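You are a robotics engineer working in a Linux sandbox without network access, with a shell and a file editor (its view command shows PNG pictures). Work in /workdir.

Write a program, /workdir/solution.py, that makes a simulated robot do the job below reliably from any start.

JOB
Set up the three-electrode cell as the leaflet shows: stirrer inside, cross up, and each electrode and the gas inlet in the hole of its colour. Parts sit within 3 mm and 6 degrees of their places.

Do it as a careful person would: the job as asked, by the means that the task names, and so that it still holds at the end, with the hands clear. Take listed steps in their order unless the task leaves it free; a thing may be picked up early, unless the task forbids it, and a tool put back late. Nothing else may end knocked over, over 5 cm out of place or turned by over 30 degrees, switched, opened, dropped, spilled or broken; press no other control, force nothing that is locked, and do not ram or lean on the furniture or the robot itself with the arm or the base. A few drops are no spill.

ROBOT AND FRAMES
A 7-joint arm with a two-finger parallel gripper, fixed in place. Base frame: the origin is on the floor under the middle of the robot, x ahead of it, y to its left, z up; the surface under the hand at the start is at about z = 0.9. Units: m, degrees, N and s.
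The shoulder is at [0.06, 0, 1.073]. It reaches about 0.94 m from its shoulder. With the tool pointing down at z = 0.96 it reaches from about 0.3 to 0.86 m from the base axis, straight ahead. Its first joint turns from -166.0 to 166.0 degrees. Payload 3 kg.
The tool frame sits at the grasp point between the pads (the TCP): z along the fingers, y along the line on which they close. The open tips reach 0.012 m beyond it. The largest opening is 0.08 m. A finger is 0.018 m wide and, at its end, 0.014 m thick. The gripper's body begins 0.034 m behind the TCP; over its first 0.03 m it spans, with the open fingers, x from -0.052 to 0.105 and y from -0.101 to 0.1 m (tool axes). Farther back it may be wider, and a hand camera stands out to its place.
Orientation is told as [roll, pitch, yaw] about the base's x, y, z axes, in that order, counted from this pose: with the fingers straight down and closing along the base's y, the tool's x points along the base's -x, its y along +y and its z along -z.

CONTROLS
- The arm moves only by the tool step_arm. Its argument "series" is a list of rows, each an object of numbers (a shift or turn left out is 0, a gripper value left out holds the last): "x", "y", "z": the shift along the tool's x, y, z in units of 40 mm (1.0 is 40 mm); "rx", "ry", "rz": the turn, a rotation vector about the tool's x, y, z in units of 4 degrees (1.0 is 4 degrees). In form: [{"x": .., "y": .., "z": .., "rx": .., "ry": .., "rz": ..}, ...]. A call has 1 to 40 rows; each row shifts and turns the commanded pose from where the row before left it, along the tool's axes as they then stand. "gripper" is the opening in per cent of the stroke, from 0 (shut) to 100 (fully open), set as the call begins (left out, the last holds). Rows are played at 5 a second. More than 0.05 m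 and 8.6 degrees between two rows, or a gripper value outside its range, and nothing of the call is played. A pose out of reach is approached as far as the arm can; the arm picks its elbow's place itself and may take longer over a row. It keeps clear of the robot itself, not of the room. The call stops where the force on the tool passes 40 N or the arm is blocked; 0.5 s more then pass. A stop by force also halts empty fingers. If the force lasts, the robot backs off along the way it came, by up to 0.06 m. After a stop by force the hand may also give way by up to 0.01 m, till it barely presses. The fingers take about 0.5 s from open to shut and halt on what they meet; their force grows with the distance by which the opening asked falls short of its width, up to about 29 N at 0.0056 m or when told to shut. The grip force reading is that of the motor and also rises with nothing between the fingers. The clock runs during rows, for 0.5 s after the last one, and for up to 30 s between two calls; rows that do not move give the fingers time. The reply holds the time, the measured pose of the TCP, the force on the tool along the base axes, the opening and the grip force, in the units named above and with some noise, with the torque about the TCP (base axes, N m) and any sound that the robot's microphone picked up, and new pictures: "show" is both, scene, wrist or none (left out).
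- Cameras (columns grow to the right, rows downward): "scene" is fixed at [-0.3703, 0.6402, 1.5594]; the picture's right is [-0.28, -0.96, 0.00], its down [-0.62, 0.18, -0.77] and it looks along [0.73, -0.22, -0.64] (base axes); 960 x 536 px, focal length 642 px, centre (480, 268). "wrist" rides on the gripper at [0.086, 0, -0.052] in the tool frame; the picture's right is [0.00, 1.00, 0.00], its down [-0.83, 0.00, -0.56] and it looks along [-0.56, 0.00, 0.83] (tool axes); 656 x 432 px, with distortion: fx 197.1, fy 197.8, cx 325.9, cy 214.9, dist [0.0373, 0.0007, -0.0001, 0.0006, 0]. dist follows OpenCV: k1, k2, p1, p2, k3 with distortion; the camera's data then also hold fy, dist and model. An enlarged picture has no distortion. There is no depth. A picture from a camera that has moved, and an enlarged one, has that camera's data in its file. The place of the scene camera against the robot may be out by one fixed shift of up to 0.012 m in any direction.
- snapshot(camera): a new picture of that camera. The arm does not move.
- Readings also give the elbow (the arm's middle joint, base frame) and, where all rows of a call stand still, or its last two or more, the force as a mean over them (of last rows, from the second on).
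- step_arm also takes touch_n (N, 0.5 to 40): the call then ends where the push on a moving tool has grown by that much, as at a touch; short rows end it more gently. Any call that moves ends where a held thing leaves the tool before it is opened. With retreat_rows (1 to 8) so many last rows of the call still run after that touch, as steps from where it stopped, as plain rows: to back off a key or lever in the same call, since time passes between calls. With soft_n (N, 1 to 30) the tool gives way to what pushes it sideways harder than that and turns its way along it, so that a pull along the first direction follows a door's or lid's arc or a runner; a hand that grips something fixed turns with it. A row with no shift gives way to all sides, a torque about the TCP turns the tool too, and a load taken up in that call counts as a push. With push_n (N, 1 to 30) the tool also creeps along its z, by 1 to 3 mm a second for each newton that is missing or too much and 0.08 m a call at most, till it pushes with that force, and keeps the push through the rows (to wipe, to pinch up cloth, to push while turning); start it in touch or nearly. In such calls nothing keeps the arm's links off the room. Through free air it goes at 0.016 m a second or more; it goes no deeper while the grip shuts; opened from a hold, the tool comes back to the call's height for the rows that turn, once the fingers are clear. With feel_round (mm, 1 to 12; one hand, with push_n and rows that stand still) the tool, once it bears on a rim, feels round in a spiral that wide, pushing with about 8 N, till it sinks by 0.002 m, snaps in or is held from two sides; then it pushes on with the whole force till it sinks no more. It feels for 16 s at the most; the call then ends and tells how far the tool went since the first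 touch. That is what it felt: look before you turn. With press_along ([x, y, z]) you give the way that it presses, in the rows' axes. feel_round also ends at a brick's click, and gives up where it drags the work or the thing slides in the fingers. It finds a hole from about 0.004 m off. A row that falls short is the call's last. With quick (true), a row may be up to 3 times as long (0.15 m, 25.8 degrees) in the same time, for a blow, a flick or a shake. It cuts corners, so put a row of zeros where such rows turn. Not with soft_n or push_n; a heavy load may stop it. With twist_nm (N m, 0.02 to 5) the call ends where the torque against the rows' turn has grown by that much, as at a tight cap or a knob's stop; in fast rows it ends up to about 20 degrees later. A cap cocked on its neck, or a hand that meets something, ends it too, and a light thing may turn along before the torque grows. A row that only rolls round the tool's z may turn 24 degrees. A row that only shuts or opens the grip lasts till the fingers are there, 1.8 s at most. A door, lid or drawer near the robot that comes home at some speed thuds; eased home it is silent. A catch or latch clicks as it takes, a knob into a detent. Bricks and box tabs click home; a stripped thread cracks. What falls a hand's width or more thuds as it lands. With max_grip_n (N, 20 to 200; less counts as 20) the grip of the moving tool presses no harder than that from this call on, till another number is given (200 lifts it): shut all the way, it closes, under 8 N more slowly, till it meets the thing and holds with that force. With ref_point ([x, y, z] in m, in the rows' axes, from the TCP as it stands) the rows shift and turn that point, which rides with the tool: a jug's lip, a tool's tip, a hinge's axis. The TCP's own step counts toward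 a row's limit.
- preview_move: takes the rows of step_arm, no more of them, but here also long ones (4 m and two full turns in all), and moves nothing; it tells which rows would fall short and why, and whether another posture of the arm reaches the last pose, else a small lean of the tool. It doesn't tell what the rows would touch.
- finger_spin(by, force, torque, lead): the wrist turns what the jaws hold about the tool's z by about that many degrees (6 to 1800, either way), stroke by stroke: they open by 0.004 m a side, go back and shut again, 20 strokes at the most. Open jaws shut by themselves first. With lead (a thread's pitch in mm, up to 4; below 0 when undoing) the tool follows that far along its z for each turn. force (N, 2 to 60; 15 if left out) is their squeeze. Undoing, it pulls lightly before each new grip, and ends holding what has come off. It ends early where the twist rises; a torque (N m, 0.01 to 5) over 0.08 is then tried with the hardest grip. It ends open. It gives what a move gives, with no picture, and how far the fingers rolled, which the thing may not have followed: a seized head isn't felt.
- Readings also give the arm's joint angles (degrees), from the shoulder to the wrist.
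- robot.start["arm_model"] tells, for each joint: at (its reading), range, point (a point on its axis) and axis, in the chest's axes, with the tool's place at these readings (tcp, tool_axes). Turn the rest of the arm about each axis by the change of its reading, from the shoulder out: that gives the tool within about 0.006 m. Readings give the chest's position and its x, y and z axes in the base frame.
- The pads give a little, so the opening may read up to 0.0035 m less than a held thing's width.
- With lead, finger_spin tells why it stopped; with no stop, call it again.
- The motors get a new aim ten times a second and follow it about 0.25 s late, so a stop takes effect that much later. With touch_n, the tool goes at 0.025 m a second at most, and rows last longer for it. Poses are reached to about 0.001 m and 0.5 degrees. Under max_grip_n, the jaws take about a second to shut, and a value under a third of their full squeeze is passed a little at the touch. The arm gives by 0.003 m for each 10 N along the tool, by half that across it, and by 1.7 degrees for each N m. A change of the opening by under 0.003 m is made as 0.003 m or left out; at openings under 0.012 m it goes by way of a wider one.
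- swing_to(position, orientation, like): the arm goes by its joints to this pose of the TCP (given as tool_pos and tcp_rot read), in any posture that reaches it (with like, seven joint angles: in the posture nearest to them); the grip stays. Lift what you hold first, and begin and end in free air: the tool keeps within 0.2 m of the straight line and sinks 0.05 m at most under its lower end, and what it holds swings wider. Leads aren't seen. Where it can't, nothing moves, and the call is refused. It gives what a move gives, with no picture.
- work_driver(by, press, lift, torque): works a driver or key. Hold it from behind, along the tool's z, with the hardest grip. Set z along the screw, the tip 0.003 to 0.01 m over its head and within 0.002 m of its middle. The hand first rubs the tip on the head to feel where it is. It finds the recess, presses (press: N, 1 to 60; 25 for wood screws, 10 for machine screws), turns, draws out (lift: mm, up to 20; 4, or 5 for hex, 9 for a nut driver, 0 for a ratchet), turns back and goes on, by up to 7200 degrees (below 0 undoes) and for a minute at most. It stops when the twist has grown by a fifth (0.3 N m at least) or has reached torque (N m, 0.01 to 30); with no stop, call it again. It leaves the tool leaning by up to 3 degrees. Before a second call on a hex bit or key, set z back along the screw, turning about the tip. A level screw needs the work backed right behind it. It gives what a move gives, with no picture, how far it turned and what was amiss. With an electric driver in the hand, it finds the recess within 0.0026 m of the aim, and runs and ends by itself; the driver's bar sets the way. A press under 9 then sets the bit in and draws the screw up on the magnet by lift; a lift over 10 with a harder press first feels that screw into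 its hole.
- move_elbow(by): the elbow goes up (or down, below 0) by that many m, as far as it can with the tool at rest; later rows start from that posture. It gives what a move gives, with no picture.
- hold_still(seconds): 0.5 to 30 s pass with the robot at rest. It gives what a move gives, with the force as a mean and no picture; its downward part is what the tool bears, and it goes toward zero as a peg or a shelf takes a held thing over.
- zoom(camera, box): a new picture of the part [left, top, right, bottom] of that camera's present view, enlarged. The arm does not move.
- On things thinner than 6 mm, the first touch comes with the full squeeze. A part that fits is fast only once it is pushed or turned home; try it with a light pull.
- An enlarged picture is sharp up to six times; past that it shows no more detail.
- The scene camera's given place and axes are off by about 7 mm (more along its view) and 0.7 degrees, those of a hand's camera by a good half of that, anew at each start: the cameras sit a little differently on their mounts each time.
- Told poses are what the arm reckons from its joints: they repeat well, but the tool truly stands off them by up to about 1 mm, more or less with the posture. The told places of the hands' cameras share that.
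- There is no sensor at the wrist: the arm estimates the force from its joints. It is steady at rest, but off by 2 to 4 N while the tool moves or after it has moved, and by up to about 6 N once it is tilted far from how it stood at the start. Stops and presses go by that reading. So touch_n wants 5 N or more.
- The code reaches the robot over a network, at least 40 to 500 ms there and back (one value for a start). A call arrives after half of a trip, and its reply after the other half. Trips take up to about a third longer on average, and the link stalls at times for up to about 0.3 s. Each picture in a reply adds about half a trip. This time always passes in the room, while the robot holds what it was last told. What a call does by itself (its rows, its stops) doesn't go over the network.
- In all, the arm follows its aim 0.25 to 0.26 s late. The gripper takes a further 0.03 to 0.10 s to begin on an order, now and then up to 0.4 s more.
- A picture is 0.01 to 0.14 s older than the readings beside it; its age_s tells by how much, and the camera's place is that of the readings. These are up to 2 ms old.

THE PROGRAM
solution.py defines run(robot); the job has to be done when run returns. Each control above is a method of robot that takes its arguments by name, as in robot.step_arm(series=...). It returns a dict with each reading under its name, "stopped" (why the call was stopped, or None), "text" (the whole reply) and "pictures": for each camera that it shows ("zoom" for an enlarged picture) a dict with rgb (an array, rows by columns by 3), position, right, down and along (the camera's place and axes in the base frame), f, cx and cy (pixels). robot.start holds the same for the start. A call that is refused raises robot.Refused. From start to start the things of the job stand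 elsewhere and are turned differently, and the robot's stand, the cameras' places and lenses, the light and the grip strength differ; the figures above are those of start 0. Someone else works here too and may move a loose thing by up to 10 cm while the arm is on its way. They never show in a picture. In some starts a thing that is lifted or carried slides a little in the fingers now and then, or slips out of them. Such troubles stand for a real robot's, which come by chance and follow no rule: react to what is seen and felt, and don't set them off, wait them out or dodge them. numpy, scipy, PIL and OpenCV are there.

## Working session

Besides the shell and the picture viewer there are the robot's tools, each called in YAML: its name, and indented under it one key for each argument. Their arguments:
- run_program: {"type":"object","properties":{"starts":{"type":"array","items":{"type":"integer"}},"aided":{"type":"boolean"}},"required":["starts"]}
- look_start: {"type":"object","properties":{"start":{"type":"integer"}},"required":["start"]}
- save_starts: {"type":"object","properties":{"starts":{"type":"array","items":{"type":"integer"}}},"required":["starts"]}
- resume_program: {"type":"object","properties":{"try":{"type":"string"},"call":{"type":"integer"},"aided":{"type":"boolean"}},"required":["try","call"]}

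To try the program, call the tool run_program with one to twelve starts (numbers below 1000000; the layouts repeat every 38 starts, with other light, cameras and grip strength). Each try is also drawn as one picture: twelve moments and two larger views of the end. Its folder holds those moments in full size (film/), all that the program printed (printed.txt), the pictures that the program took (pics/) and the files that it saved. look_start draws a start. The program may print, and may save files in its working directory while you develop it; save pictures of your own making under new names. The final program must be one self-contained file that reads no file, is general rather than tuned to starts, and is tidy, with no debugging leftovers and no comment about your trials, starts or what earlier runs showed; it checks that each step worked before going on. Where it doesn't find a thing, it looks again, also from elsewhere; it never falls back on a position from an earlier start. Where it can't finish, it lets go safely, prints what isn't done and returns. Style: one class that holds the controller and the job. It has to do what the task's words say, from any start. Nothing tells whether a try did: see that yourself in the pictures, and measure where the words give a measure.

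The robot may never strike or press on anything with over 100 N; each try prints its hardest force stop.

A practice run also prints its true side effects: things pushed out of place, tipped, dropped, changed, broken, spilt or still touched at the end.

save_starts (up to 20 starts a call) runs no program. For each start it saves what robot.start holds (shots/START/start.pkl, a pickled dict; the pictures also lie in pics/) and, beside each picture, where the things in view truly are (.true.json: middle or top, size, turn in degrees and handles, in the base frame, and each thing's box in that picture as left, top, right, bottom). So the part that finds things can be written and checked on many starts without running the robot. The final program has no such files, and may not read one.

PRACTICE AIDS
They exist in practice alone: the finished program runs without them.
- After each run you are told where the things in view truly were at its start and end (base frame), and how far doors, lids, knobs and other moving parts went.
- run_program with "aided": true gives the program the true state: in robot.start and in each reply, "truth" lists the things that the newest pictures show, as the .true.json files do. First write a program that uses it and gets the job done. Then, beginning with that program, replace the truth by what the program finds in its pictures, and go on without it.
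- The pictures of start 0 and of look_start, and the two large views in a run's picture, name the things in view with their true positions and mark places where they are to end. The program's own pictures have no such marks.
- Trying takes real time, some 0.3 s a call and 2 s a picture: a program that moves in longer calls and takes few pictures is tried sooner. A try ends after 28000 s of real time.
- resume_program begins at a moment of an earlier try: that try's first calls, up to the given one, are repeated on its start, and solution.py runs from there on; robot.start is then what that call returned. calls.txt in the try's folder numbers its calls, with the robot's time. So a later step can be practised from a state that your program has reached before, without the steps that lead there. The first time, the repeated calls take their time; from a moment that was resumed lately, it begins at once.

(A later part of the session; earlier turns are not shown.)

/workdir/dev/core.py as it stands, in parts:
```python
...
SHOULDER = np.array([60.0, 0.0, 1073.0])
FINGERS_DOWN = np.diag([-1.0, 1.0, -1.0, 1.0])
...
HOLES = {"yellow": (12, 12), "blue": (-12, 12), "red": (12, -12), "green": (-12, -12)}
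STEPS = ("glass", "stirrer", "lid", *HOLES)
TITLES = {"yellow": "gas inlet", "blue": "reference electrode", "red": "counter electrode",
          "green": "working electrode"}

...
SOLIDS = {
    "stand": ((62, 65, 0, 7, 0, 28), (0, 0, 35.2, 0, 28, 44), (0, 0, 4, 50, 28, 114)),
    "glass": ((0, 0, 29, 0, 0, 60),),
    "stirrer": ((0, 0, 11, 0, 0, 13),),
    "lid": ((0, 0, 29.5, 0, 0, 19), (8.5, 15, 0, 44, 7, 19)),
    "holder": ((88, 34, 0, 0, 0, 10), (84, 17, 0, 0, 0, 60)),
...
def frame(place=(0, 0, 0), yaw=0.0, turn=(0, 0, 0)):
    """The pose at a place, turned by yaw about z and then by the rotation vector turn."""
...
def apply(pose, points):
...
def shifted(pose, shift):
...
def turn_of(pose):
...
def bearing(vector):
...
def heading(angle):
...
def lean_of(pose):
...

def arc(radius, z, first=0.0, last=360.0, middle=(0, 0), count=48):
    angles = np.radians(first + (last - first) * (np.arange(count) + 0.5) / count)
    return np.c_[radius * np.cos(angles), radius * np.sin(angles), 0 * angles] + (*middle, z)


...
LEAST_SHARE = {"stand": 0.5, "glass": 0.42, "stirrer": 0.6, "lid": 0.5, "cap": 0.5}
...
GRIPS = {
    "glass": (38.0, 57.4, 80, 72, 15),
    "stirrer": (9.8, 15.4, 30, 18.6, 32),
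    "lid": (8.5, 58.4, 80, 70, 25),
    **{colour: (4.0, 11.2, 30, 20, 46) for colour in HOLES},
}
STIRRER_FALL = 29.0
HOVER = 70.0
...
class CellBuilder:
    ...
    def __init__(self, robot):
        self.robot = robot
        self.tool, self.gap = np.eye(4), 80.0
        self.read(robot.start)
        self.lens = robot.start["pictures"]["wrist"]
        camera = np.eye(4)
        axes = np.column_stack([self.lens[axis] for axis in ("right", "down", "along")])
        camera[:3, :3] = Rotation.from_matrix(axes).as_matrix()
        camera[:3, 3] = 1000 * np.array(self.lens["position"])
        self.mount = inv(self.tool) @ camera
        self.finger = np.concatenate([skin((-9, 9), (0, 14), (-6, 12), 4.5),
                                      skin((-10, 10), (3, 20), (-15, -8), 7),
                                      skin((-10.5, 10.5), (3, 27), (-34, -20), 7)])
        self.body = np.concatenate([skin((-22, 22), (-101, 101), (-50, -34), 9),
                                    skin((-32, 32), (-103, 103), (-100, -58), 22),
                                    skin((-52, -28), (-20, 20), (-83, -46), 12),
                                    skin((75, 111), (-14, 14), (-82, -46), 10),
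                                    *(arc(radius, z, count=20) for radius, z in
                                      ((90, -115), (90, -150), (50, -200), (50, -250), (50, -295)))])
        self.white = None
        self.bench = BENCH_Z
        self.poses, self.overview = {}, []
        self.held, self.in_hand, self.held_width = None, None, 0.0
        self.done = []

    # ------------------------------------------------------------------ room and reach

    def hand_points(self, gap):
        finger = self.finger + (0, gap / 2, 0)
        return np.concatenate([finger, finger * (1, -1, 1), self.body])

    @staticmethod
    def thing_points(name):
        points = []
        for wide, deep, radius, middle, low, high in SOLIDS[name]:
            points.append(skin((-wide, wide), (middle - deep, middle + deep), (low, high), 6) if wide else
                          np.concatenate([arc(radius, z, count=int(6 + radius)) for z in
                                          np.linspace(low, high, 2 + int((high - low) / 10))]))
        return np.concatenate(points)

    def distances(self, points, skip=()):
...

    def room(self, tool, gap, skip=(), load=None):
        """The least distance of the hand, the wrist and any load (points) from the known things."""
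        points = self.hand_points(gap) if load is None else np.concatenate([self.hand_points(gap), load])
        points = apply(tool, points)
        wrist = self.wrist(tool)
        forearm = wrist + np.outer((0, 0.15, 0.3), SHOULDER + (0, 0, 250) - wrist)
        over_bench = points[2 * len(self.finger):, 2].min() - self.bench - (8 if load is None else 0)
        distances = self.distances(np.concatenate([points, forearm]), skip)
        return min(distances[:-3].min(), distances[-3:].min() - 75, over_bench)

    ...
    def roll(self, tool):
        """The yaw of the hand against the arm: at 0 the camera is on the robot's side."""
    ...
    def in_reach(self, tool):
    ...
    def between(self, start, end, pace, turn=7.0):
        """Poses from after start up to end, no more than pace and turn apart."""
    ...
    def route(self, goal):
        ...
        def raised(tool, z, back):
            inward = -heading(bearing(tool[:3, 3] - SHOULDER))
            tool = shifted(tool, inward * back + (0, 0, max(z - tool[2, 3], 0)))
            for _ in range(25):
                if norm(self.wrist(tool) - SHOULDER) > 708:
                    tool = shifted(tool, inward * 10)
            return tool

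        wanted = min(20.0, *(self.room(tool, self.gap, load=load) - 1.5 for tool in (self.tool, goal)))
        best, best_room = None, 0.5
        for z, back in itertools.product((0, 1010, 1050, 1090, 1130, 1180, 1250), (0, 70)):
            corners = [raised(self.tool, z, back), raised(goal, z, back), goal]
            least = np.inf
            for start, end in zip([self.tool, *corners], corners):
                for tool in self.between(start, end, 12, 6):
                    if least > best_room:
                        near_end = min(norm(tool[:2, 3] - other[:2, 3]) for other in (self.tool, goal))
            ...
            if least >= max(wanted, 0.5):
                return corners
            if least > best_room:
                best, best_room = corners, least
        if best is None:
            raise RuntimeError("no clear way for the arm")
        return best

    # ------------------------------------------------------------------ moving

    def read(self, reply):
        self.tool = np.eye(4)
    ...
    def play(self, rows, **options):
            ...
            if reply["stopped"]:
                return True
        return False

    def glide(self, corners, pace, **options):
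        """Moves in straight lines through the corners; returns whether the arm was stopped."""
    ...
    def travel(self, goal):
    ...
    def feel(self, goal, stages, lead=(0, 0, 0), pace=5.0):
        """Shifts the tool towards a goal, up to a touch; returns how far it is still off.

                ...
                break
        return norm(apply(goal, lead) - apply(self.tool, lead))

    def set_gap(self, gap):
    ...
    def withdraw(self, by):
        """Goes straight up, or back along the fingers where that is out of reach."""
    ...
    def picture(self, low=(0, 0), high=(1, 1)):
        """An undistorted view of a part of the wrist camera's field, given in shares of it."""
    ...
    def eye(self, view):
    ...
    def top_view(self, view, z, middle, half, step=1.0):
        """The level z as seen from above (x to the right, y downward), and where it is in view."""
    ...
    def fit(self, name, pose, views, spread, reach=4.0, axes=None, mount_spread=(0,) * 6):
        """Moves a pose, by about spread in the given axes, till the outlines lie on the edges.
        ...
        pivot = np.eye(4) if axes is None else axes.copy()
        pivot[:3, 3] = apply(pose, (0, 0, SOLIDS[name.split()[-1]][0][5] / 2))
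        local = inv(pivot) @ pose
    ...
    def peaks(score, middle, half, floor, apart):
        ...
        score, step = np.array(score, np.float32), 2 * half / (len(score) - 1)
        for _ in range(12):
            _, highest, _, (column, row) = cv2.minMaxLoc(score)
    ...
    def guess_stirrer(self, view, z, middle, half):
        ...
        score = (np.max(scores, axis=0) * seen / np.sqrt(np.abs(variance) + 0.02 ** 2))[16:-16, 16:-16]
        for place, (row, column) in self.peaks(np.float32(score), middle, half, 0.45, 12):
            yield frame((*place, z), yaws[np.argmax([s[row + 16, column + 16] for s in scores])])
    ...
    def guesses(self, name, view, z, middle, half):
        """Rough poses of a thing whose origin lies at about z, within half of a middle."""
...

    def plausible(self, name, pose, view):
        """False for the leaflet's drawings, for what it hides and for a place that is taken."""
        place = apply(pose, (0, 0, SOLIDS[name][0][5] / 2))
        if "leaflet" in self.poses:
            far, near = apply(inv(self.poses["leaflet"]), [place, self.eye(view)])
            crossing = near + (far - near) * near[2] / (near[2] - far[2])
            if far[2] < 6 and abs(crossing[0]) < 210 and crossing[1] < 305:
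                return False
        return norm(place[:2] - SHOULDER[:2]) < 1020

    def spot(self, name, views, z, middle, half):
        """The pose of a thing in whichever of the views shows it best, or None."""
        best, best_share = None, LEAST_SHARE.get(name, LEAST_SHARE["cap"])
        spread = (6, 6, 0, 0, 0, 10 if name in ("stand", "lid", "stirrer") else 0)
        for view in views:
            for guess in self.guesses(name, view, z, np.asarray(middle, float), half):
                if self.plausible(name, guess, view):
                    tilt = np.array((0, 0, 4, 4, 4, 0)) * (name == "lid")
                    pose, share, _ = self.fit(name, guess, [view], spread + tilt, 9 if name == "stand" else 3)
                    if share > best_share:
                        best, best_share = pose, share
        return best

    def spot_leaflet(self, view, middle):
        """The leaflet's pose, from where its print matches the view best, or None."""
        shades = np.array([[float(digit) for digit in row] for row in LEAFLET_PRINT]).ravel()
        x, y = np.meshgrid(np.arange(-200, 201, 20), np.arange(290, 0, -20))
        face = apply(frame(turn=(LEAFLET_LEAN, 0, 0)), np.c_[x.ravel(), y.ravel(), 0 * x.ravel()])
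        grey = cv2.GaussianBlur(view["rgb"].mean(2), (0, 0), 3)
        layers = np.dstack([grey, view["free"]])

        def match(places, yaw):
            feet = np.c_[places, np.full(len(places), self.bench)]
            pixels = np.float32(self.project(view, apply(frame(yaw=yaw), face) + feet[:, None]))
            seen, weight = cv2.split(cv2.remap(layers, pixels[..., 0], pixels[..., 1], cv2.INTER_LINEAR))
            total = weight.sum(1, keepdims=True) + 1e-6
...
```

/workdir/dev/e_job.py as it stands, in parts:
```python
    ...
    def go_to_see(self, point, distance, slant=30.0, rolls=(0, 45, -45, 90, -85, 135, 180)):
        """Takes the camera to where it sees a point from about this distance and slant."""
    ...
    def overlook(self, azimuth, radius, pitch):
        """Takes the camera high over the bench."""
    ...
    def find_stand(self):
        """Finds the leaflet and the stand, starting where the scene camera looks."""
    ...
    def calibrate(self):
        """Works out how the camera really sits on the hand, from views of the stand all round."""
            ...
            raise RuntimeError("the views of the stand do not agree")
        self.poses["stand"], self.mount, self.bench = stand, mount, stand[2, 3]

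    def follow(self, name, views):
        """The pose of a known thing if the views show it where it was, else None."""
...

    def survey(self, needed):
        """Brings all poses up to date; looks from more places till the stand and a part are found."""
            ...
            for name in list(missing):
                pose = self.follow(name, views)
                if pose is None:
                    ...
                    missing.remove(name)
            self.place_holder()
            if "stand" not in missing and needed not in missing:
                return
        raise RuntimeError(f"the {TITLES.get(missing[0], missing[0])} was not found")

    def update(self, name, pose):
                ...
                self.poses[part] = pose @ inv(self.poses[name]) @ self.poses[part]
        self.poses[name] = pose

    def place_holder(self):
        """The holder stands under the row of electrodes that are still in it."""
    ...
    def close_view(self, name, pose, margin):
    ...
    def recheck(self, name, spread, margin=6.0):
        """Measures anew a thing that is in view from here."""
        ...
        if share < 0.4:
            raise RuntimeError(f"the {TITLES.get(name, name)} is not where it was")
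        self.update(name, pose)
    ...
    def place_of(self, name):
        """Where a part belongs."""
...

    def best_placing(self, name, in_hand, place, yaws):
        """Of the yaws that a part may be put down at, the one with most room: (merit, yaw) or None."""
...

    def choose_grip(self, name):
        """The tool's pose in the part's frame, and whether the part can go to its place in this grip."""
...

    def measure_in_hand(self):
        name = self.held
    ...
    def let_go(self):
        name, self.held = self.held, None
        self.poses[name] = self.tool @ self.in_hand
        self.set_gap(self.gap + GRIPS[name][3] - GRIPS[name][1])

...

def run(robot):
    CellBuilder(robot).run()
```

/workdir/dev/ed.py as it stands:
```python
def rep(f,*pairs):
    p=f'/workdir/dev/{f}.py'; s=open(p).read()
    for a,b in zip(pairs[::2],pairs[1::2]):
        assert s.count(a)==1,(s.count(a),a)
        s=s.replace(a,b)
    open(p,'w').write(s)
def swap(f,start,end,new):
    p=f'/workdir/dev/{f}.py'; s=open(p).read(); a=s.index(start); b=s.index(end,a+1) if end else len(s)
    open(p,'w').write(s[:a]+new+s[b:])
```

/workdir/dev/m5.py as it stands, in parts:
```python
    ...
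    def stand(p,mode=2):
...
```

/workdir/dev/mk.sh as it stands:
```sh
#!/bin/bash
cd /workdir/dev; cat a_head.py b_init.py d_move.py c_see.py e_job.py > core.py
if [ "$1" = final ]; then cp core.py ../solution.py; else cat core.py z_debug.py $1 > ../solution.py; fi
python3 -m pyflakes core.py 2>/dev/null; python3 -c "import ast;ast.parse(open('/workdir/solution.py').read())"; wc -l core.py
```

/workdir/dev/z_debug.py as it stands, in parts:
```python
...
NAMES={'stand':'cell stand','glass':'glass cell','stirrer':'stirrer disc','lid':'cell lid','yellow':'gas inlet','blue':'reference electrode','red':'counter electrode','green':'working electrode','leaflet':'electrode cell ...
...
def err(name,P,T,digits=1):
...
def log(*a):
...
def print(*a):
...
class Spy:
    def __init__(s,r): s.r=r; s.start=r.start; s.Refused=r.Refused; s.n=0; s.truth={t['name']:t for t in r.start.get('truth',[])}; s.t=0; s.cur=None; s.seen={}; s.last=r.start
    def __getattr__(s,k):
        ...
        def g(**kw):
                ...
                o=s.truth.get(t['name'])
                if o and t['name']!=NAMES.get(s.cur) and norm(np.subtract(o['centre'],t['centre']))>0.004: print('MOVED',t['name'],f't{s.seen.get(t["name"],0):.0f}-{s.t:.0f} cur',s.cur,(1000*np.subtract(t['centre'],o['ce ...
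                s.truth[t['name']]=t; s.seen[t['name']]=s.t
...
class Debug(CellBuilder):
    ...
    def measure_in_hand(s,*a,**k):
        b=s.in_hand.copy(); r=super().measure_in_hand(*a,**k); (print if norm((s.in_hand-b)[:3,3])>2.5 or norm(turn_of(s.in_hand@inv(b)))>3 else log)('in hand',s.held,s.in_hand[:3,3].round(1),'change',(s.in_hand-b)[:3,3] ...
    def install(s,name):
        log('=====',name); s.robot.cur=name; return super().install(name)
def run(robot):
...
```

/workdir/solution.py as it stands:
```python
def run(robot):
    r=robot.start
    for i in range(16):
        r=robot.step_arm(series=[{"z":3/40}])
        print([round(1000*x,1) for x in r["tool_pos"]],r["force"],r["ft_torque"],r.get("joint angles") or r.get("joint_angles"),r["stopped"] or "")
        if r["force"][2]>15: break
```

```bash
cd /workdir/dev; mkdir -p old; cp [a-e]_*.py old/; cat > /tmp/e.py <<'E'
import sys; sys.path.insert(0,'/workdir/dev')
from ed import *
swap('d_move','    def room(','    @staticmethod\n    def posture','''    def room(self, tool, gap, near=(), load=None):
        """The least distance of the hand, the wrist and any load (points) from the known things.

        The fingers are free to come close to the things that are named as near.
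        """
        fingers, body = np.split(apply(tool, self.hand_points(gap)), [2 * len(self.finger)])
        fingers = fingers if load is None else np.concatenate([fingers, apply(tool, load)])
        wrist = self.wrist(tool)
        forearm = wrist + np.outer((0, 0.15, 0.3), SHOULDER + (0, 0, 250) - wrist)
        distances = self.distances(np.concatenate([body, forearm]))
        return min(distances[:-3].min(), distances[-3:].min() - 75, self.distances(fingers, near).min(),
                   body[:, 2].min() - self.bench - 5, wrist[2] - self.bench - 68)

''')
swap('d_move','        wanted = min(20.0','    # ------------------------------------------------------------------ moving','''        ends = [(tool[:2, 3], self.room(tool, self.gap, load=load) - 1.5) for tool in (self.tool, goal)]
        best, best_slack = None, -12.0
        for z, back in itertools.product((0, 1010, 1050, 1090, 1130, 1180, 1250), (0, 70)):
            corners = [raised(self.tool, z, back), raised(goal, z, back), goal]
            slack = np.inf
            for start, end in zip([self.tool, *corners], corners):
                for tool in self.between(start, end, 12, 6):
                    if slack > best_slack:
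                        room = self.room(tool, self.gap, load=load)
                        wanted = min(20, *(least + norm(tool[:2, 3] - place) / 4 for place, least in ends))
                        slack = min(slack, room - wanted if room > min(wanted, 1.0) else -np.inf)
            if slack >= 0:
                return corners
            if slack > best_slack:
                best, best_slack = corners, slack
        if best is None:
            raise RuntimeError("no clear way for the arm")
        return best

''')
rep('d_move','''                name, self.held = self.held, None
                self.poses[name] = self.tool @ self.in_hand
                raise RuntimeError(f"the {TITLES.get(name, name)} slipped out of the fingers")''','''                name, self.held = self.held, None
                raise RuntimeError(f"the {TITLES[name]} slipped out of the fingers")''',
'''up to a touch; returns how far it is still off.''','''up to a touch; returns whether it touched.''',
'''                break
        return norm(apply(goal, lead) - apply(self.tool, lead))''','''                return True
        return False''')
rep('a_head','''TITLES = {"yellow": "gas inlet", "blue": "reference electrode", "red": "counter electrode",
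          "green": "working electrode"}''','''TITLES = {"stand": "stand", "glass": "glass", "stirrer": "stirrer", "lid": "lid", "yellow": "gas inlet",
          "blue": "reference electrode", "red": "counter electrode", "green": "working electrode"}''',
'''def arc(radius''','''def middle_of(name, pose):
    return apply(pose, (0, 0, SOLIDS[name][0][5] / 2))


def arc(radius''')
rep('b_init','''        self.poses, self.overview = {}, []
        self.held, self.in_hand, self.held_width = None, None, 0.0
        self.done = []''','''        self.calibrated = False
        self.poses, self.slots, self.feet, self.overview, self.phantoms, self.done = {}, {}, [], [], [], []
        self.held, self.held_width, self.in_hand, self.sight_error = None, 0.0, np.eye(4), np.eye(4)''')
rep('c_see','for _ in range(12):','for _ in range(24):','middle, half, 0.45, 12)','middle, half, 0.45, 5)',
'pivot[:3, 3] = apply(pose, (0, 0, SOLIDS[name.split()[-1]][0][5] / 2))','pivot[:3, 3] = middle_of(name.split()[-1], pose)')
swap('c_see','    def plausible(','    def spot_leaflet','''    def plausible(self, name, pose, view):
        """False for the leaflet's drawings, for what it hides and for a place that is known to be empty."""
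        place = middle_of(name, pose)
        if "leaflet" in self.poses:
            far, near = apply(inv(self.poses["leaflet"]), [place, self.eye(view)])
            crossing = near + (far - near) * near[2] / (near[2] - far[2])
            if far[2] < 6 and abs(crossing[0]) < 210 and crossing[1] < 305:
                return False
        return (norm(place[:2] - SHOULDER[:2]) < 1020
                and all(other != name or norm(place - empty) > 15 for other, empty in self.phantoms))

    def best_fit(self, name, candidates):
        """Of pairs of a view and a rough pose, the pose that fits its view best, or None."""
        best, best_share = None, LEAST_SHARE.get(name, LEAST_SHARE["cap"])
        spread = {"stand": (6, 6, 0, 0, 0, 10), "stirrer": (6, 6, 0, 0, 0, 10),
                  "lid": (6, 6, 4, 4, 4, 10)}.get(name, (6, 6, 0, 0, 0, 0))
        for view, guess in candidates:
            if self.plausible(name, guess, view):
                pose, share, _ = self.fit(name, guess, [view], spread, 9 if name == "stand" else 3)
                if share > best_share:
                    best, best_share = pose, share
        return best

    def spot(self, name, views, z, middle, half):
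        """The pose of a thing in whichever of the views shows it best, or None."""
        return self.best_fit(name, [(view, guess) for view in views
                                    for guess in self.guesses(name, view, z, np.asarray(middle, float), half)])

    def follow(self, name, views, half):
        """The pose of a known thing if the views show it within half of where it was, else None."""
        old = self.poses[name]
        near = [(view, guess) for view in views for guess in self.guesses(name, view, old[2, 3], old[:3, 3], half)]
        return self.best_fit(name, [(view, old) for view in views] + near * (name != "stand"))

''')
rep('e_job','''self.poses["stand"], self.mount, self.bench = stand, mount, stand[2, 3]''','''self.poses["stand"], self.mount, self.bench, self.calibrated = stand, mount, stand[2, 3], True''')
swap('e_job','    def follow(','    def survey(','')
rep('e_job','pose = self.follow(name, views)','pose = self.follow(name, views, 12) if name in self.poses else None',
'''        self.poses[name] = pose

    def place_holder''','''        elif name in HOLES and "holder" in self.poses and name not in self.slots:
            self.slots[name] = pose
        self.poses[name] = pose

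    def place_holder''','''        elif name in HOLES and "holder" in self.poses and name not in self.slots:
            self.slots[name] = pose
''','',
'''            self.place_holder()
            if "stand"''','''            self.place_holder()
            self.feet += [pose[:2, 3] for pose in self.poses.values()]
            if "stand"''')
swap('e_job','    def best_placing(','def run(robot)','''    def placings(self, name, in_hand, places):
        """Those of the places that the hand can bring a part to, as (merit, place), the best first."""
        options, known = [], self.poses.pop(name, None)
        near = ("lid", "holder") if name in HOLES else ("glass",) * (name == "stirrer")
        for place in places:
            tool = place @ inv(in_hand)
            if self.in_reach(tool) and self.in_reach(shifted(tool, (0, 0, GRIPS[name][4] + 22))):
                room = self.room(tool, GRIPS[name][3], near)
                if room > 1.0:
                    options.append((min(room, 15) - abs(self.roll(tool) - 20) / 400, place))
        if known is not None:
            self.poses[name] = known
        return sorted(options, key=lambda option: -option[0])

    def seatings(self, name, in_hand):
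        if name == "stirrer" and lean_of(in_hand) < 172:
            return []
        place = shifted(self.place_of(name), (0, 0, STIRRER_FALL * (name == "stirrer")))
        yaws = range(0, 360, {"stirrer": 90, "lid": 360}.get(name, 5))
        return self.placings(name, in_hand, [place @ frame(yaw=yaw) for yaw in yaws])

    def grips(self, name, pose, slant):
        """The grips at a slant to the part's axis that there is room for, as (merit, grip, opening).

        A grip is the tool's pose in the part's frame.
        """
        tips, _, opening, _, entry = GRIPS[name]
        yaws, lying = range(0, 360, 10), lean_of(pose) > 45
        if name == "stirrer":
            tips, opening, yaws = (1.5, 40, yaws) if slant else (tips, opening, range(45, 360, 90))
        if name == "lid":
            yaws = [yaw for yaw in yaws if 45 < yaw % 180 < 135]
        floor = max(apply(pose, self.thing_points(name))[:, 2].min(), self.bench) if lying else self.bench
        for pitch, yaw in itertools.product({slant, -slant}, (0, 180) if lying else yaws):
            pads = frame((0, 0, tips + 9 * abs(heading(slant)).sum()), yaw) @ frame(turn=(0, pitch, 0))
            tool = pose @ pads @ frame((0, 0, 3)) @ FINGERS_DOWN
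            lowest = apply(tool, [(-9, 0, 12), (9, 0, 12)])[:, 2].min()
            tool = shifted(tool, (0, 0, max(floor + 1.5 - lowest, 0)))
            way = [tool @ frame((0, 0, -back)) for back in (0, 25, HOVER)]
            lifted = shifted(tool, (0, 0, entry + 10 if name in HOLES and not lying else 15))
            if tool[2, 2] < -0.5 and all(self.in_reach(stop) for stop in (*way, lifted)):
                near = (name, "holder") if name in HOLES and not lying else (name,)
                room = min(self.room(stop, opening, near) for stop in way)
                if room > 2.5:
                    yield min(room, 20) - abs(self.roll(tool) - 10) / 60, inv(pose) @ tool, opening

    def choose_grip(self, name, pose):
        """The best grip and its opening, and whether the part can go to its place in it; or None."""
        fallback = None
        for slant in (0, 10, 20, 30, 38, 45) if lean_of(pose) < 45 else (30, 35, 40, 45, 60, 75, 90, 110):
            options, seatings = [], {}
            for merit, grip, opening in self.grips(name, pose, slant):
                kind = round(grip[2, 0], 1), round(bearing(grip[:3, 1])) * (name == "lid")
                if kind not in seatings:
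                    seatings[kind] = self.seatings(name, inv(grip))[:1] if slant <= 45 else []
                options.append((bool(seatings[kind]), merit + sum(m for m, _ in seatings[kind]), grip, opening))
            if options:
                direct, _, grip, opening = max(options, key=lambda option: option[:2])
                if direct:
                    return grip, opening, True
                fallback = fallback or (grip, opening, False)
        return fallback

    def free_spots(self):
        """Bare spots of the bench among the things on it, with room and within easy reach; the best first."""
        hull = cv2.convexHull(np.float32(self.feet))
        spots = np.array([(*(SHOULDER + radius * heading(azimuth))[:2], self.bench)
                          for radius in range(440, 761, 40) for azimuth in range(-160, 160, 4)])
        inside = np.array([cv2.pointPolygonTest(hull, tuple(spot[:2]), True) for spot in spots])
        seen, dark = np.zeros((2, len(spots)), bool)
        cells = tuple(np.int32((spots[:, 1::-1] + 1000) / 4).T)
        for view in self.overview:
            rgb, shown = self.top_view(view, self.bench, (0, 0), 1000, 4.0)
            seen |= shown[cells]
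            dark |= cv2.dilate(np.uint8(shown & (rgb.mean(2) < 0.68)), np.ones((21, 21), np.uint8))[cells] > 0
        merit = (np.minimum(self.distances(spots + (0, 0, 20)), 130) + np.minimum(inside, 0) / 3
                 - norm(spots - self.tool[:3, 3], axis=1) / 15 + 100 * (seen & ~dark))
        return [spots[k] for k in np.argsort(-merit) if inside[k] > -120][:16]

    def resting_places(self):
        """Places to set the held part down, from which it is a grip nearer to its own; the best first."""
        name, spots = self.held, self.free_spots()
        if name in self.slots:
            turns = [self.slots[name] @ frame(yaw=yaw) for yaw in range(0, 360, 10)]
            yield from (place for _, place in self.placings(name, self.in_hand, turns)[:1])
        attitudes = [np.eye(4)] * (name not in HOLES)
        if lean_of(self.picked_from) > 45:
            attitudes.append(frame(turn=(0, -90, 0)) @ frame(yaw=0))
        for attitude, spot in itertools.product(attitudes, spots):
            attitude = shifted(attitude, (0, 0, -apply(attitude, self.thing_points(name))[:, 2].min()))
            turns = [frame(spot, yaw) @ attitude for yaw in range(0, 360, 30)]
            for _, place in self.placings(name, self.in_hand, turns)[:4]:
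                choice = self.choose_grip(name, place)
                if choice and (choice[2] or lean_of(place) > 45 and lean_of(choice[0]) > 134):
                    yield place

    # ------------------------------------------------------------------ the steps

    def hover_over(self, name, aside):
        """Goes to where the fingers point at a part, or aside of there; returns the choice of grip."""
        choice = self.choose_grip(name, self.poses[name])
        if choice is None:
            raise RuntimeError(f"there is no room to grip the {TITLES[name]}")
        hover = self.poses[name] @ choice[0] @ frame((0, 0, -HOVER))
        inward = -heading(bearing(hover[:3, 3] - SHOULDER))
        stops = [shifted(hover @ frame((0, side, -back)), inward * pull)
                 for pull in (0, 50) for back in (20, 60) for side in (75, -75)] * aside
        self.travel(max(filter(self.in_reach, stops), key=lambda tool: min(self.room(tool, 80), 25), default=hover))
        return choice

    def measure(self, name):
        """Measures a part from two places and ends above it; returns the choice of grip."""
        views, sightings = [], []
        for aside, margin in ((True, 25), (False, 8)):
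            choice = self.hover_over(name, aside)
            if aside:
                self.set_gap(80)
            views.append(self.close_view(name, self.poses[name], margin))
            sightings.append(self.follow(name, views[-1:], margin + 10))
            if sightings[-1] is None:
                self.phantoms = self.phantoms[-2:] + [(name, middle_of(name, self.poses.pop(name)))]
                raise RuntimeError(f"the {TITLES[name]} is not where it was")
            self.poses[name] = sightings[-1]
        points = [middle_of(name, sighting) for sighting in sightings]
        rays = [(point - self.eye(view)) / norm(point - self.eye(view)) for point, view in zip(points, views)]
        lengths = np.linalg.lstsq(np.c_[rays[0], -rays[1]], points[1] - points[0], rcond=None)[0]
        pose = shifted(sightings[1], rays[1] * np.clip(lengths[1], -10, 10))
        if name == "stirrer":
            pose = pose @ frame(yaw=90 * round(turn_of(inv(pose) @ sightings[0])[2] / 90))
        tilt = {"lid": 8, "glass": 0.5, "stirrer": 0.5}.get(name, 1.5)
        pose, share, _ = self.fit(name, pose, views, (3, 3, 3, tilt, tilt, 5 * (name in ("lid", "stirrer"))), 2)
        if share < 0.8 * LEAST_SHARE.get(name, LEAST_SHARE["cap"]):
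            raise RuntimeError(f"two views of the {TITLES[name]} do not agree")
        self.poses[name] = pose
        return choice

    def pick(self, name):
        """Grips a part and lifts it."""
        grip, opening, _ = self.measure(name)
        self.set_gap(opening)
        pose = self.poses[name]
        goal = pose @ grip
        self.glide([goal @ frame((0, 0, 15 - HOVER))], 10)
        self.feel(goal, np.outer((-30, -10, 0), goal[:3, 2]))
        if norm((goal - self.tool)[:3, 3]) > 2.5:
            raise RuntimeError(f"the fingers met something before they were round the {TITLES[name]}")
        self.set_gap(0)
        width = 21.4 if name == "stirrer" and lean_of(grip) < 175 else GRIPS[name][1]
        if abs(self.gap - width) > 2.0:
            raise RuntimeError(f"the fingers did not close on the {TITLES[name]} as they should")
        self.held, self.held_width, self.picked_from = name, self.gap, self.poses.pop(name)
        self.in_hand = inv(self.tool) @ pose
        self.in_hand[1, 3], self.sight_error = 0.0, np.eye(4)
        self.sight_error = self.see_in_hand() @ inv(self.in_hand)
        self.sight_error[1, 3] = 0.0
        if name in HOLES and lean_of(pose) < 45:
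            self.slots.setdefault(name, frame(pose[:3, 3]))
            self.glide([shifted(self.tool, (0, 0, GRIPS[name][4] + 10))], 8)
        else:
            self.withdraw(30)

    def see_in_hand(self):
        """The held part's pose in the tool's frame as the camera sees it."""
        name, seen = self.held, self.sight_error @ self.in_hand
        view = self.close_view(name, self.tool @ seen, 10)
        best, best_share = None, 0.25
        for sunk, turned in itertools.product((0, 6), (0, -12, 12)):
            guess = self.tool @ frame((0, 0, sunk), turn=(0, turned, 0)) @ seen
            pose, share, _ = self.fit("held stirrer" if name == "stirrer" else name, guess, [view],
                                      (2, 0.3, 2, 0.4, 3, 3 * (name == "lid")), 4, self.tool)
            if share > best_share:
                best, best_share = pose, share + 0.1
        if best is None:
            raise RuntimeError(f"the {TITLES[name]} is not to be seen in the fingers")
        return inv(self.tool) @ best

    def measure_in_hand(self):
        """Takes account of how the part has slid or turned since it was gripped."""
        seen = inv(self.sight_error) @ self.see_in_hand()
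        moved = middle_of(self.held, seen) - middle_of(self.held, self.in_hand)
        if norm(moved[::2]) > 1.0 or norm(turn_of(seen @ inv(self.in_hand))) > 2.0:
            self.in_hand = seen
        else:
            self.in_hand[1, 3] += moved[1]

    def lower(self, place, entry, beyond):
        """Lowers the held part to a place and a little beyond; returns whether it touched."""
        goal = place @ inv(self.in_hand)
        self.glide([shifted(goal, (0, 0, entry + 16))], 10)
        lead = apply(self.in_hand, (0, 0, -46 * (self.held in HOLES)))
        return self.feel(goal, np.outer((entry + 8, entry + 2, -beyond), (0, 0, 1)), lead, 4)

    def height_over(self, place):
        return (self.tool @ self.in_hand - place)[2, 3]

    def insert(self, place):
        """Lowers the held part into its seat, feeling round if it bears on a rim; returns whether it is in."""
        name = self.held
        self.lower(place, GRIPS[name][4], 0 if name == "stirrer" else 2.5)
        for _ in range(2 * (name != "stirrer")):
            if self.height_over(place) > 2.0:
                self.play([{"z": 0.0}] * 3, push_n=9.0, feel_round=2.5, press_along=(-self.tool[2, :3]).tolist())
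                self.feel(shifted(self.tool, (0, 0, -self.height_over(place))), [(0, 0, -2.5)], pace=4)
        if self.height_over(place) > 2.0:
            self.glide([shifted(self.tool, (0, 0, GRIPS[name][4] + 22 - self.height_over(place)))], 8)
            return False
        return True

    def let_go(self):
        name, self.held = self.held, None
        self.poses[name] = self.tool @ self.in_hand
        self.set_gap(self.gap + GRIPS[name][3] - GRIPS[name][1])
        self.glide([self.tool @ frame((0, 0, -60))], 12)

    def seat(self):
        """Takes the held part to its place and lets it go there."""
        name = self.held
        base = "lid" if name in HOLES else "stand"
        offset = inv(self.place_of(name)) @ self.seatings(name, self.in_hand)[0][1]
        height = {"glass": 95, "stirrer": 65, "lid": 48}.get(name, GRIPS[name][4] + 22)
        self.travel(shifted(self.place_of(name) @ offset, (0, 0, height)) @ inv(self.in_hand))
        for _ in range(3):
            if (self.tool @ self.mount)[2, 2] < -0.55:
                self.recheck(base, (1.5, 1.5, 0.3, 0.2, 0.2, 1) if base == "lid" else (1.5, 1.5, 0, 0, 0, 1))
            self.measure_in_hand()
            if self.insert(self.place_of(name) @ offset):
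                self.let_go()
                self.poses[name] = self.place_of(name) @ frame(yaw=bearing(offset[:3, 0]))
                return
        raise RuntimeError(f"the {TITLES[name]} does not go in")

    def put_down(self):
        """Sets the held part down where it can be gripped anew."""
        name = self.held
        for place in itertools.islice(self.resting_places(), 3):
            in_slot = name in HOLES and lean_of(place) < 45
            self.travel(shifted(place, (0, 0, 68 if in_slot else 30)) @ inv(self.in_hand))
            self.measure_in_hand()
            if self.insert(place) if in_slot else self.lower(place, 4, 7):
                return self.let_go()
        raise RuntimeError(f"there is no room to put the {TITLES[name]} down")

    def confirm(self, name):
        """Looks whether a part sits in its place."""
        place = self.poses[name]
        self.go_to_see(apply(place, (0, 0, SOLIDS[name][0][5])), 170, 6 if name in ("glass", "stirrer") else 30)
        view = self.close_view(name, place, 16)
        spread = (2, 2, 0, 0, 0, {"stirrer": 10, "lid": 2}.get(name, 0))
        pose, share, _ = self.fit("seated glass" if name == "glass" else name, place, [view], spread, 3)
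        if share < 0.55 or norm((pose - place)[:3, 3]) > 3:
            raise RuntimeError(f"the {TITLES[name]} does not sit in its place")
        if name == "lid":
            self.poses[name] = pose

    def install(self, name):
        """Brings a part to its place, or to where it can be gripped better."""
        self.survey(name)
        if not self.held:
            self.pick(name)
        if not self.seatings(name, self.in_hand):
            return self.put_down()
        self.seat()
        self.confirm(name)
        self.done.append(name)

    def back_off(self):
        """Takes the hand away from where a step went wrong."""
        if self.tool[2, 3] < self.bench + 200:
            if not self.held:
                self.set_gap(min(max(self.gap + 8, 24), 80))
            self.glide([self.tool @ frame((0, 0, -HOVER))], 12)

    def run(self):
        self.glide([shifted(self.tool, (0, 0, max(1255 - self.tool[2, 3], 0)))], 40)
        troubles = 0
        for _ in range(24):
            left = [name for name in STEPS if name not in self.done]
            if not left or troubles > 3:
                break
            try:
                if not self.calibrated:
                    self.find_stand()
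                    self.calibrate()
                self.install(left[0])
            except RuntimeError as trouble:
                print(trouble)
                troubles += 1
                self.back_off()
        self.overlook(bearing(self.poses["stand"][:3, 3] - SHOULDER), 480, 3)
        self.picture()
        print("left:", left)


''')
swap('z_debug','    def spot(','    def spot_leaflet','''    def best_fit(s,name,cands):
        s.depth+=1; r=super().best_fit(name,cands); s.depth-=1; ns=sorted({v['n'] for v,_ in cands})
        log('spot',name,ns,len(cands),'ERR',err(name,r,s.robot.truth))
        if r is not None and len(ns)==1: s.fits.append((name,ns,r,s.mount,0))
        return r
    def see_in_hand(s):
        s.depth+=1
        try: r=super().see_in_hand()
        finally: s.depth-=1
        b=s.sight_error@s.in_hand; nm='held stirrer' if s.held=='stirrer' else s.held
        s.fits.append((nm,[s.robot.n],s.tool@r,s.mount,0))
        log('see',s.held,s.robot.n,(middle_of(s.held,r)-middle_of(s.held,b)).round(1),turn_of(r@inv(b)).round(1),'prior ERR',err(s.held,s.tool@s.in_hand,s.robot.truth)); return r
    def hover_over(s,name,aside):
        r=super().hover_over(name,aside); t=s.poses[name]@r[0]
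        if not aside: log('grip',name,'r',round(norm(t[:2,3]-SHOULDER[:2])),'roll',round(s.roll(t)),'slant',round(180-lean_of(r[0])),r[1:],'room',round(s.room(t,r[1],(name,'holder')),1))
        return r
    def put_down(s):
        print('relay',s.held); return super().put_down()
    def play(s,rows,**o):
        if 'feel_round' in o: print('feel',s.held)
        return super().play(rows,**o)
''')
swap('z_debug','    def choose_grip(','    def measure_in_hand','')
rep('z_debug',"(print if norm((s.in_hand-b)[:3,3])>2.5 or norm(turn_of(s.in_hand@inv(b)))>3 else log)(","(print if norm((s.in_hand-b)[:3:2,3])>0 else lambda *a:0)(",
"if o and t['name']!=NAMES.get(s.cur) and norm(np.subtract(o['centre'],t['centre']))>0.004:","if o and t['name']!=NAMES.get(s.cur) and norm(np.subtract(o['centre'],t['centre']))>0.004 and s.seen.get(t['name'],99)>=s.since.get(t['name'],0):",
"s.cur=None;","s.cur=None; s.since={};","s.robot.cur=name;","s.robot.since[NAMES.get(s.robot.cur)]=s.robot.t+.1; s.robot.cur=name;")
E
python3 /tmp/e.py; sed -i 's/TITLES.get(name, name)/TITLES[name]/; s/TITLES.get(missing\[0\], missing\[0\])/TITLES[missing[0]]/' e_job.py; ./mk.sh
```

```text
1059 core.py
```

run_program:
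  starts: [2,3,6,9,10,12,13,15]
  aided: true

```text
start 2: the program ran to its end; ended at 392 s after 251 calls; force stops 0; side effects: none; picture: runs/015_start2/film.png
truly, at the start (base frame, m): cell stand middle [0.368, 0.57, 0.957], turned -116.0 degrees; glass cell middle [0.225, 0.805, 0.93], turned 169.0 degrees; stirrer disc middle [0.431, 0.667, 0.907], turned 117.0 degrees; cell lid middle [0.365, 0.768, 0.915], turned 26.0 degrees; reference electrode middle [0.551, 0.549, 0.953], turned -36.0 degrees; working electrode middle [0.583, 0.526, 0.953], turned -36.0 degrees; gas inlet middle [0.616, 0.503, 0.954], turned -36.0 degrees; counter electrode middle [0.648, 0.479, 0.953], turned -36.0 degrees
truly, at the end (base frame, m): cell stand middle [0.368, 0.57, 0.957], turned -116.0 degrees; glass cell middle [0.362, 0.573, 0.96], turned -140.0 degrees; stirrer disc middle [0.363, 0.574, 0.94], turned -23.0 degrees; cell lid middle [0.376, 0.567, 0.992], turned -117.0 degrees; reference electrode middle [0.379, 0.579, 0.995], turned -87.0 degrees; working electrode middle [0.358, 0.59, 0.995], turned 12.0 degrees; gas inlet middle [0.368, 0.558, 0.996], turned -112.0 degrees; counter electrode middle [0.347, 0.569, 0.995], turned 62.0 degrees; electrode holder middle [0.599, 0.514, 0.93], turned -36.0 degrees
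relay stirrer
left: []
cpu 37 t 391 calls 251

start 3: the program ran to its end; ended at 1311 s after 659 calls; force stops 0; side effects: none; picture: runs/015_start3/film.png
truly, at the start (base frame, m): cell stand middle [0.441, 0.483, 0.957], turned 136.0 degrees; glass cell middle [0.385, 0.692, 0.93], turned 33.0 degrees; stirrer disc middle [0.315, 0.626, 0.907], turned 122.0 degrees; cell lid middle [0.281, 0.516, 0.909], turned 165.0 degrees; reference electrode middle [0.535, 0.4, 0.953], turned -65.0 degrees; working electrode middle [0.551, 0.364, 0.953], turned -65.0 degrees; gas inlet middle [0.568, 0.328, 0.954], turned -65.0 degrees; counter electrode middle [0.585, 0.291, 0.953], turned -65.0 degrees
truly, at the end (base frame, m): cell stand middle [0.441, 0.483, 0.957], turned 136.0 degrees; glass cell middle [0.446, 0.489, 0.96], turned 34.0 degrees; stirrer disc middle [0.447, 0.489, 0.94], turned 45.0 degrees; cell lid middle [0.436, 0.478, 0.992], turned 137.0 degrees; reference electrode middle [0.446, 0.472, 0.995], turned -13.0 degrees; working electrode middle [0.553, 0.363, 0.953], turned 112.0 degrees; gas inlet middle [0.429, 0.489, 0.996], turned -73.0 degrees; counter electrode middle [0.445, 0.506, 0.995], turned -64.0 degrees; electrode holder middle [0.56, 0.346, 0.93], turned -65.0 degrees; electrode cell leaflet middle [0.607, 0.678, 1.033], turned -45.0 degrees
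in hand stirrer [ 0.8 -0.1 20.7] change [ 1.  -0.1 -0.9] [-0.  -0.3 -0. ]
relay green
relay green
relay green
relay green
relay green
relay green
relay green
relay green
relay green
relay green
relay green
relay green
relay green
relay green
relay green
relay green
relay green
relay green
left: ['green']
cpu 157 t 1310 calls 659

start 6: the program ran to its end; ended at 399 s after 269 calls; force stops 0; side effects: none; picture: runs/015_start6/film.png
truly, at the start (base frame, m): cell stand middle [0.292, 0.529, 0.957], turned 172.0 degrees; glass cell middle [0.133, 0.733, 0.93], turned -14.0 degrees; stirrer disc middle [-0.014, 0.718, 0.907], turned 162.0 degrees; cell lid middle [0.147, 0.44, 0.909], turned 92.0 degrees; reference electrode middle [0.45, 0.483, 0.953], turned 16.0 degrees; working electrode middle [0.488, 0.494, 0.953], turned 16.0 degrees; gas inlet middle [0.527, 0.505, 0.954], turned 16.0 degrees; counter electrode middle [0.565, 0.517, 0.953], turned 16.0 degrees; lid rest middle [0.03, 0.613, 0.903], turned 0.0 degrees; electrode cell leaflet middle [0.399, 0.754, 1.033], turned 2.0 degrees; electrode holder middle [0.507, 0.5, 0.93], turned 16.0 degrees
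truly, at the end (base frame, m): cell stand middle [0.292, 0.529, 0.957], turned 172.0 degrees; glass cell middle [0.293, 0.536, 0.96], turned 178.0 degrees; stirrer disc middle [0.292, 0.536, 0.94], turned 81.0 degrees; cell lid middle [0.291, 0.521, 0.992], turned 171.0 degrees; reference electrode middle [0.303, 0.522, 0.995], turned -33.0 degrees; working electrode middle [0.307, 0.546, 0.995], turned -176.0 degrees; gas inlet middle [0.28, 0.526, 0.996], turned 54.0 degrees; counter electrode middle [0.283, 0.55, 0.995], turned 48.0 degrees; electrode cell leaflet middle [0.399, 0.754, 1.033], turned 2.0 degrees; electrode holder middle [0.508, 0.499, 0.93], turned 16.0 degrees
the glass slipped out of the fingers
in hand red [ 0.6 -0.2 15.8] change [ 0.2 -0.2 -0.5] [ 0.  -2.9  0. ]
relay green
in hand green [ 0.1 -0.2 15.4] change [ 0.2 -0.2 -0.4] [-0.1 -2.3 -0. ]
feel green
left: []
cpu 49 t 399 calls 269

start 9: the program ran to its end; ended at 316 s after 168 calls; force stops 0; side effects: none; picture: runs/015_start9/film.png
truly, at the start (base frame, m): cell stand middle [0.372, 0.598, 0.957], turned 43.0 degrees; glass cell middle [0.231, 0.56, 0.93], turned -45.0 degrees; stirrer disc middle [0.209, 0.864, 0.913], turned -100.0 degrees; cell lid middle [0.082, 0.678, 0.909], turned 117.0 degrees; reference electrode middle [0.451, 0.483, 0.953], turned -42.0 degrees; working electrode middle [0.481, 0.457, 0.953], turned -42.0 degrees; gas inlet middle [0.51, 0.43, 0.954], turned -42.0 degrees; counter electrode middle [0.54, 0.403, 0.953], turned -42.0 degrees
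truly, at the end (base frame, m): cell stand middle [0.372, 0.598, 0.957], turned 43.0 degrees; glass cell middle [0.377, 0.594, 0.96], turned -137.0 degrees; stirrer disc middle [0.373, 0.592, 0.945], turned 172.0 degrees; cell lid middle [0.082, 0.678, 0.909], turned 117.0 degrees; reference electrode middle [0.451, 0.483, 0.953], turned -42.0 degrees; working electrode middle [0.481, 0.457, 0.953], turned -42.0 degrees; gas inlet middle [0.51, 0.43, 0.954], turned -42.0 degrees; counter electrode middle [0.54, 0.403, 0.953], turned -42.0 degrees; electrode holder middle [0.495, 0.443, 0.93], turned -42.0 degrees; electrode cell leaflet middle [0.589, 0.695, 1.033], turned -33.0 degrees
relay stirrer
in hand stirrer [-5.9  0.3 14.4] change [ 1.   0.3 -0.6] [-0.2  7.3  0. ]
in hand stirrer [-2.3  0.6 22.1] change [-2.   0.6  0.6] [-0.  -9.4 -0. ]
the stirrer does not sit in its place
the stirrer is not where it was
the stirrer is not where it was
the stirrer is not where it was
left: ['stirrer', 'lid', 'yellow', 'blue', 'red', 'green']
cpu 61 t 315 calls 168

start 10: the program ran to its end; ended at 177 s after 147 calls; force stops 0; side effects: none; picture: runs/015_start10/film.png
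truly, at the start (base frame, m): cell stand middle [0.322, 0.565, 0.957], turned 138.0 degrees; glass cell middle [0.127, 0.571, 0.93], turned -46.0 degrees; stirrer disc middle [0.253, 0.692, 0.907], turned -154.0 degrees; reference electrode middle [0.424, 0.419, 0.953], turned -8.0 degrees; working electrode middle [0.463, 0.413, 0.953], turned -8.0 degrees; gas inlet middle [0.503, 0.408, 0.954], turned -8.0 degrees; counter electrode middle [0.543, 0.402, 0.953], turned -8.0 degrees; electrode holder middle [0.483, 0.411, 0.93], turned -8.0 degrees
truly, at the end (base frame, m): cell stand middle [0.322, 0.565, 0.957], turned 138.0 degrees; glass cell middle [0.326, 0.57, 0.96], turned -61.0 degrees; stirrer disc middle [0.327, 0.57, 0.941], turned -135.0 degrees; cell lid middle [-0.02, 0.835, 0.909], turned -25.0 degrees; reference electrode middle [0.424, 0.419, 0.953], turned -8.0 degrees; working electrode middle [0.463, 0.413, 0.953], turned -8.0 degrees; gas inlet middle [0.503, 0.408, 0.954], turned -8.0 degrees; counter electrode middle [0.543, 0.402, 0.953], turned -8.0 degrees; electrode holder middle [0.483, 0.411, 0.93], turned -8.0 degrees; electrode cell leaflet middle [0.552, 0.697, 1.033], turned -41.0 degrees
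the glass is not where it was
in hand stirrer [-0.6  0.3 20.6] change [-0.5  0.3 -1. ] [ -0. -11.  -0.]
the lid was not found
the lid was not found
the lid was not found
left: ['lid', 'yellow', 'blue', 'red', 'green']
cpu 42 t 177 calls 147

start 12: the program ran to its end; ended at 163 s after 110 calls; force stops 0; side effects: none; picture: runs/015_start12/film.png
truly, at the start (base frame, m): cell stand middle [0.426, 0.556, 0.957], turned 108.0 degrees; glass cell middle [0.507, 0.424, 0.93], turned -53.0 degrees; stirrer disc middle [0.244, 0.657, 0.907], turned 173.0 degrees; cell lid middle [0.386, 0.853, 0.915], turned 94.0 degrees; reference electrode middle [0.641, 0.475, 0.953], turned -55.0 degrees; working electrode middle [0.665, 0.442, 0.953], turned -55.0 degrees; gas inlet middle [0.688, 0.41, 0.954], turned -55.0 degrees; counter electrode middle [0.711, 0.377, 0.953], turned -55.0 degrees
truly, at the end (base frame, m): cell stand middle [0.426, 0.556, 0.957], turned 108.0 degrees; glass cell middle [0.433, 0.559, 0.96], turned -50.0 degrees; stirrer disc middle [0.433, 0.559, 0.941], turned 108.0 degrees; cell lid middle [0.386, 0.853, 0.915], turned 94.0 degrees; reference electrode middle [0.641, 0.475, 0.953], turned -55.0 degrees; working electrode middle [0.665, 0.442, 0.953], turned -55.0 degrees; gas inlet middle [0.688, 0.41, 0.954], turned -55.0 degrees; counter electrode middle [0.711, 0.377, 0.953], turned -55.0 degrees
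the glass slipped out of the fingers
there is no room to grip the lid
there is no room to grip the lid
there is no room to grip the lid
left: ['lid', 'yellow', 'blue', 'red', 'green']
cpu 27 t 163 calls 110

start 13: the program ran to its end; ended at 307 s after 207 calls; force stops 0; side effects: none; picture: runs/015_start13/film.png
truly, at the start (base frame, m): cell stand middle [0.397, 0.509, 0.957], turned 74.0 degrees; glass cell middle [0.445, 0.663, 0.93], turned 171.0 degrees; stirrer disc middle [0.338, 0.641, 0.907], turned 28.0 degrees; cell lid middle [0.194, 0.749, 0.913], turned 52.0 degrees; reference electrode middle [0.554, 0.439, 0.953], turned -18.0 degrees; working electrode middle [0.592, 0.426, 0.953], turned -18.0 degrees; gas inlet middle [0.63, 0.414, 0.954], turned -18.0 degrees; counter electrode middle [0.668, 0.401, 0.953], turned -18.0 degrees; electrode holder middle [0.611, 0.42, 0.93], turned -18.0 degrees
truly, at the end (base frame, m): cell stand middle [0.397, 0.509, 0.957], turned 74.0 degrees; glass cell middle [0.404, 0.507, 0.96], turned 116.0 degrees; cell lid middle [0.39, 0.512, 0.992], turned 76.0 degrees; reference electrode middle [0.349, 0.464, 0.936], turned 82.0 degrees; working electrode middle [0.586, 0.42, 0.953], turned -15.0 degrees; gas inlet middle [0.395, 0.522, 0.996], turned 20.0 degrees; counter electrode middle [0.663, 0.399, 0.953], turned -14.0 degrees; electrode holder middle [0.605, 0.415, 0.93], turned -14.0 degrees
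in hand stirrer [ 1.7 -0.3 20.9] change [ 1.2 -0.3 -1.1] [ 0.  -0.4  0. ]
the fingers met something before they were round the lid
in hand lid [ 0.5 -0.4 22.9] change [ 0.7 -0.4  2.1] [-0.2  2.9 -0.1]
in hand yellow [ 0.  -0.6 16.2] change [ 0.1 -0.6 -0.4] [-0.  -2.8 -0. ]
MOVED working electrode t234-238 cur blue [-6. -5.  0.] 3.0 0
MOVED counter electrode t234-238 cur blue [-5. -2.  0.] 4.0 0
MOVED electrode holder t234-238 cur blue [-6. -4.  0.] 4.0 0
in hand blue [-2.1 -0.7 21.4] change [-2.6 -0.7  5.5] [ 0.1 -9.4 -0. ]
feel blue
feel blue
the reference electrode does not sit in its place
there is no room to grip the reference electrode
the reference electrode was not found
left: ['blue', 'red', 'green']
cpu 30 t 307 calls 207

start 15: the program ran to its end; ended at 565 s after 319 calls; force stops 0; side effects: none; picture: runs/015_start15/film.png
truly, at the start (base frame, m): cell stand middle [0.368, 0.429, 0.957], turned -141.0 degrees; glass cell middle [0.247, 0.502, 0.93], turned -36.0 degrees; stirrer disc middle [0.177, 0.419, 0.907], turned -102.0 degrees; cell lid middle [0.161, 0.622, 0.915], turned -65.0 degrees; reference electrode middle [0.433, 0.311, 0.953], turned -56.0 degrees; working electrode middle [0.455, 0.278, 0.953], turned -56.0 degrees; gas inlet middle [0.478, 0.245, 0.954], turned -56.0 degrees; counter electrode middle [0.5, 0.212, 0.953], turned -56.0 degrees; electrode cell leaflet middle [0.536, 0.607, 1.033], turned -45.0 degrees; lid rest middle [0.175, 0.655, 0.903], turned -67.0 degrees; electrode holder middle [0.466, 0.262, 0.93], turned -56.0 degrees
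truly, at the end (base frame, m): cell stand middle [0.368, 0.429, 0.957], turned -141.0 degrees; glass cell middle [0.364, 0.435, 0.96], turned -64.0 degrees; stirrer disc middle [0.363, 0.435, 0.94], turned -144.0 degrees; cell lid middle [0.373, 0.424, 0.992], turned -142.0 degrees; reference electrode middle [0.381, 0.434, 0.995], turned -112.0 degrees; working electrode middle [0.366, 0.453, 0.995], turned -13.0 degrees; gas inlet middle [0.362, 0.419, 0.996], turned -43.0 degrees; counter electrode middle [0.347, 0.438, 0.995], turned 43.0 degrees; electrode cell leaflet middle [0.536, 0.607, 1.033], turned -45.0 degrees; electrode holder middle [0.467, 0.262, 0.93], turned -56.0 degrees
the fingers met something before they were round the glass
the glass slipped out of the fingers
the glass is not where it was
in hand stirrer [ 0.1 -0.1 23.4] change [-0.1 -0.1  1.4] [ 0.  -0.1  0. ]
in hand lid [ 0.6 -0.1 23.6] change [ 0.9 -0.1  2.7] [0.1 4.2 0.5]
relay green
relay green
left: []
cpu 51 t 564 calls 319
```

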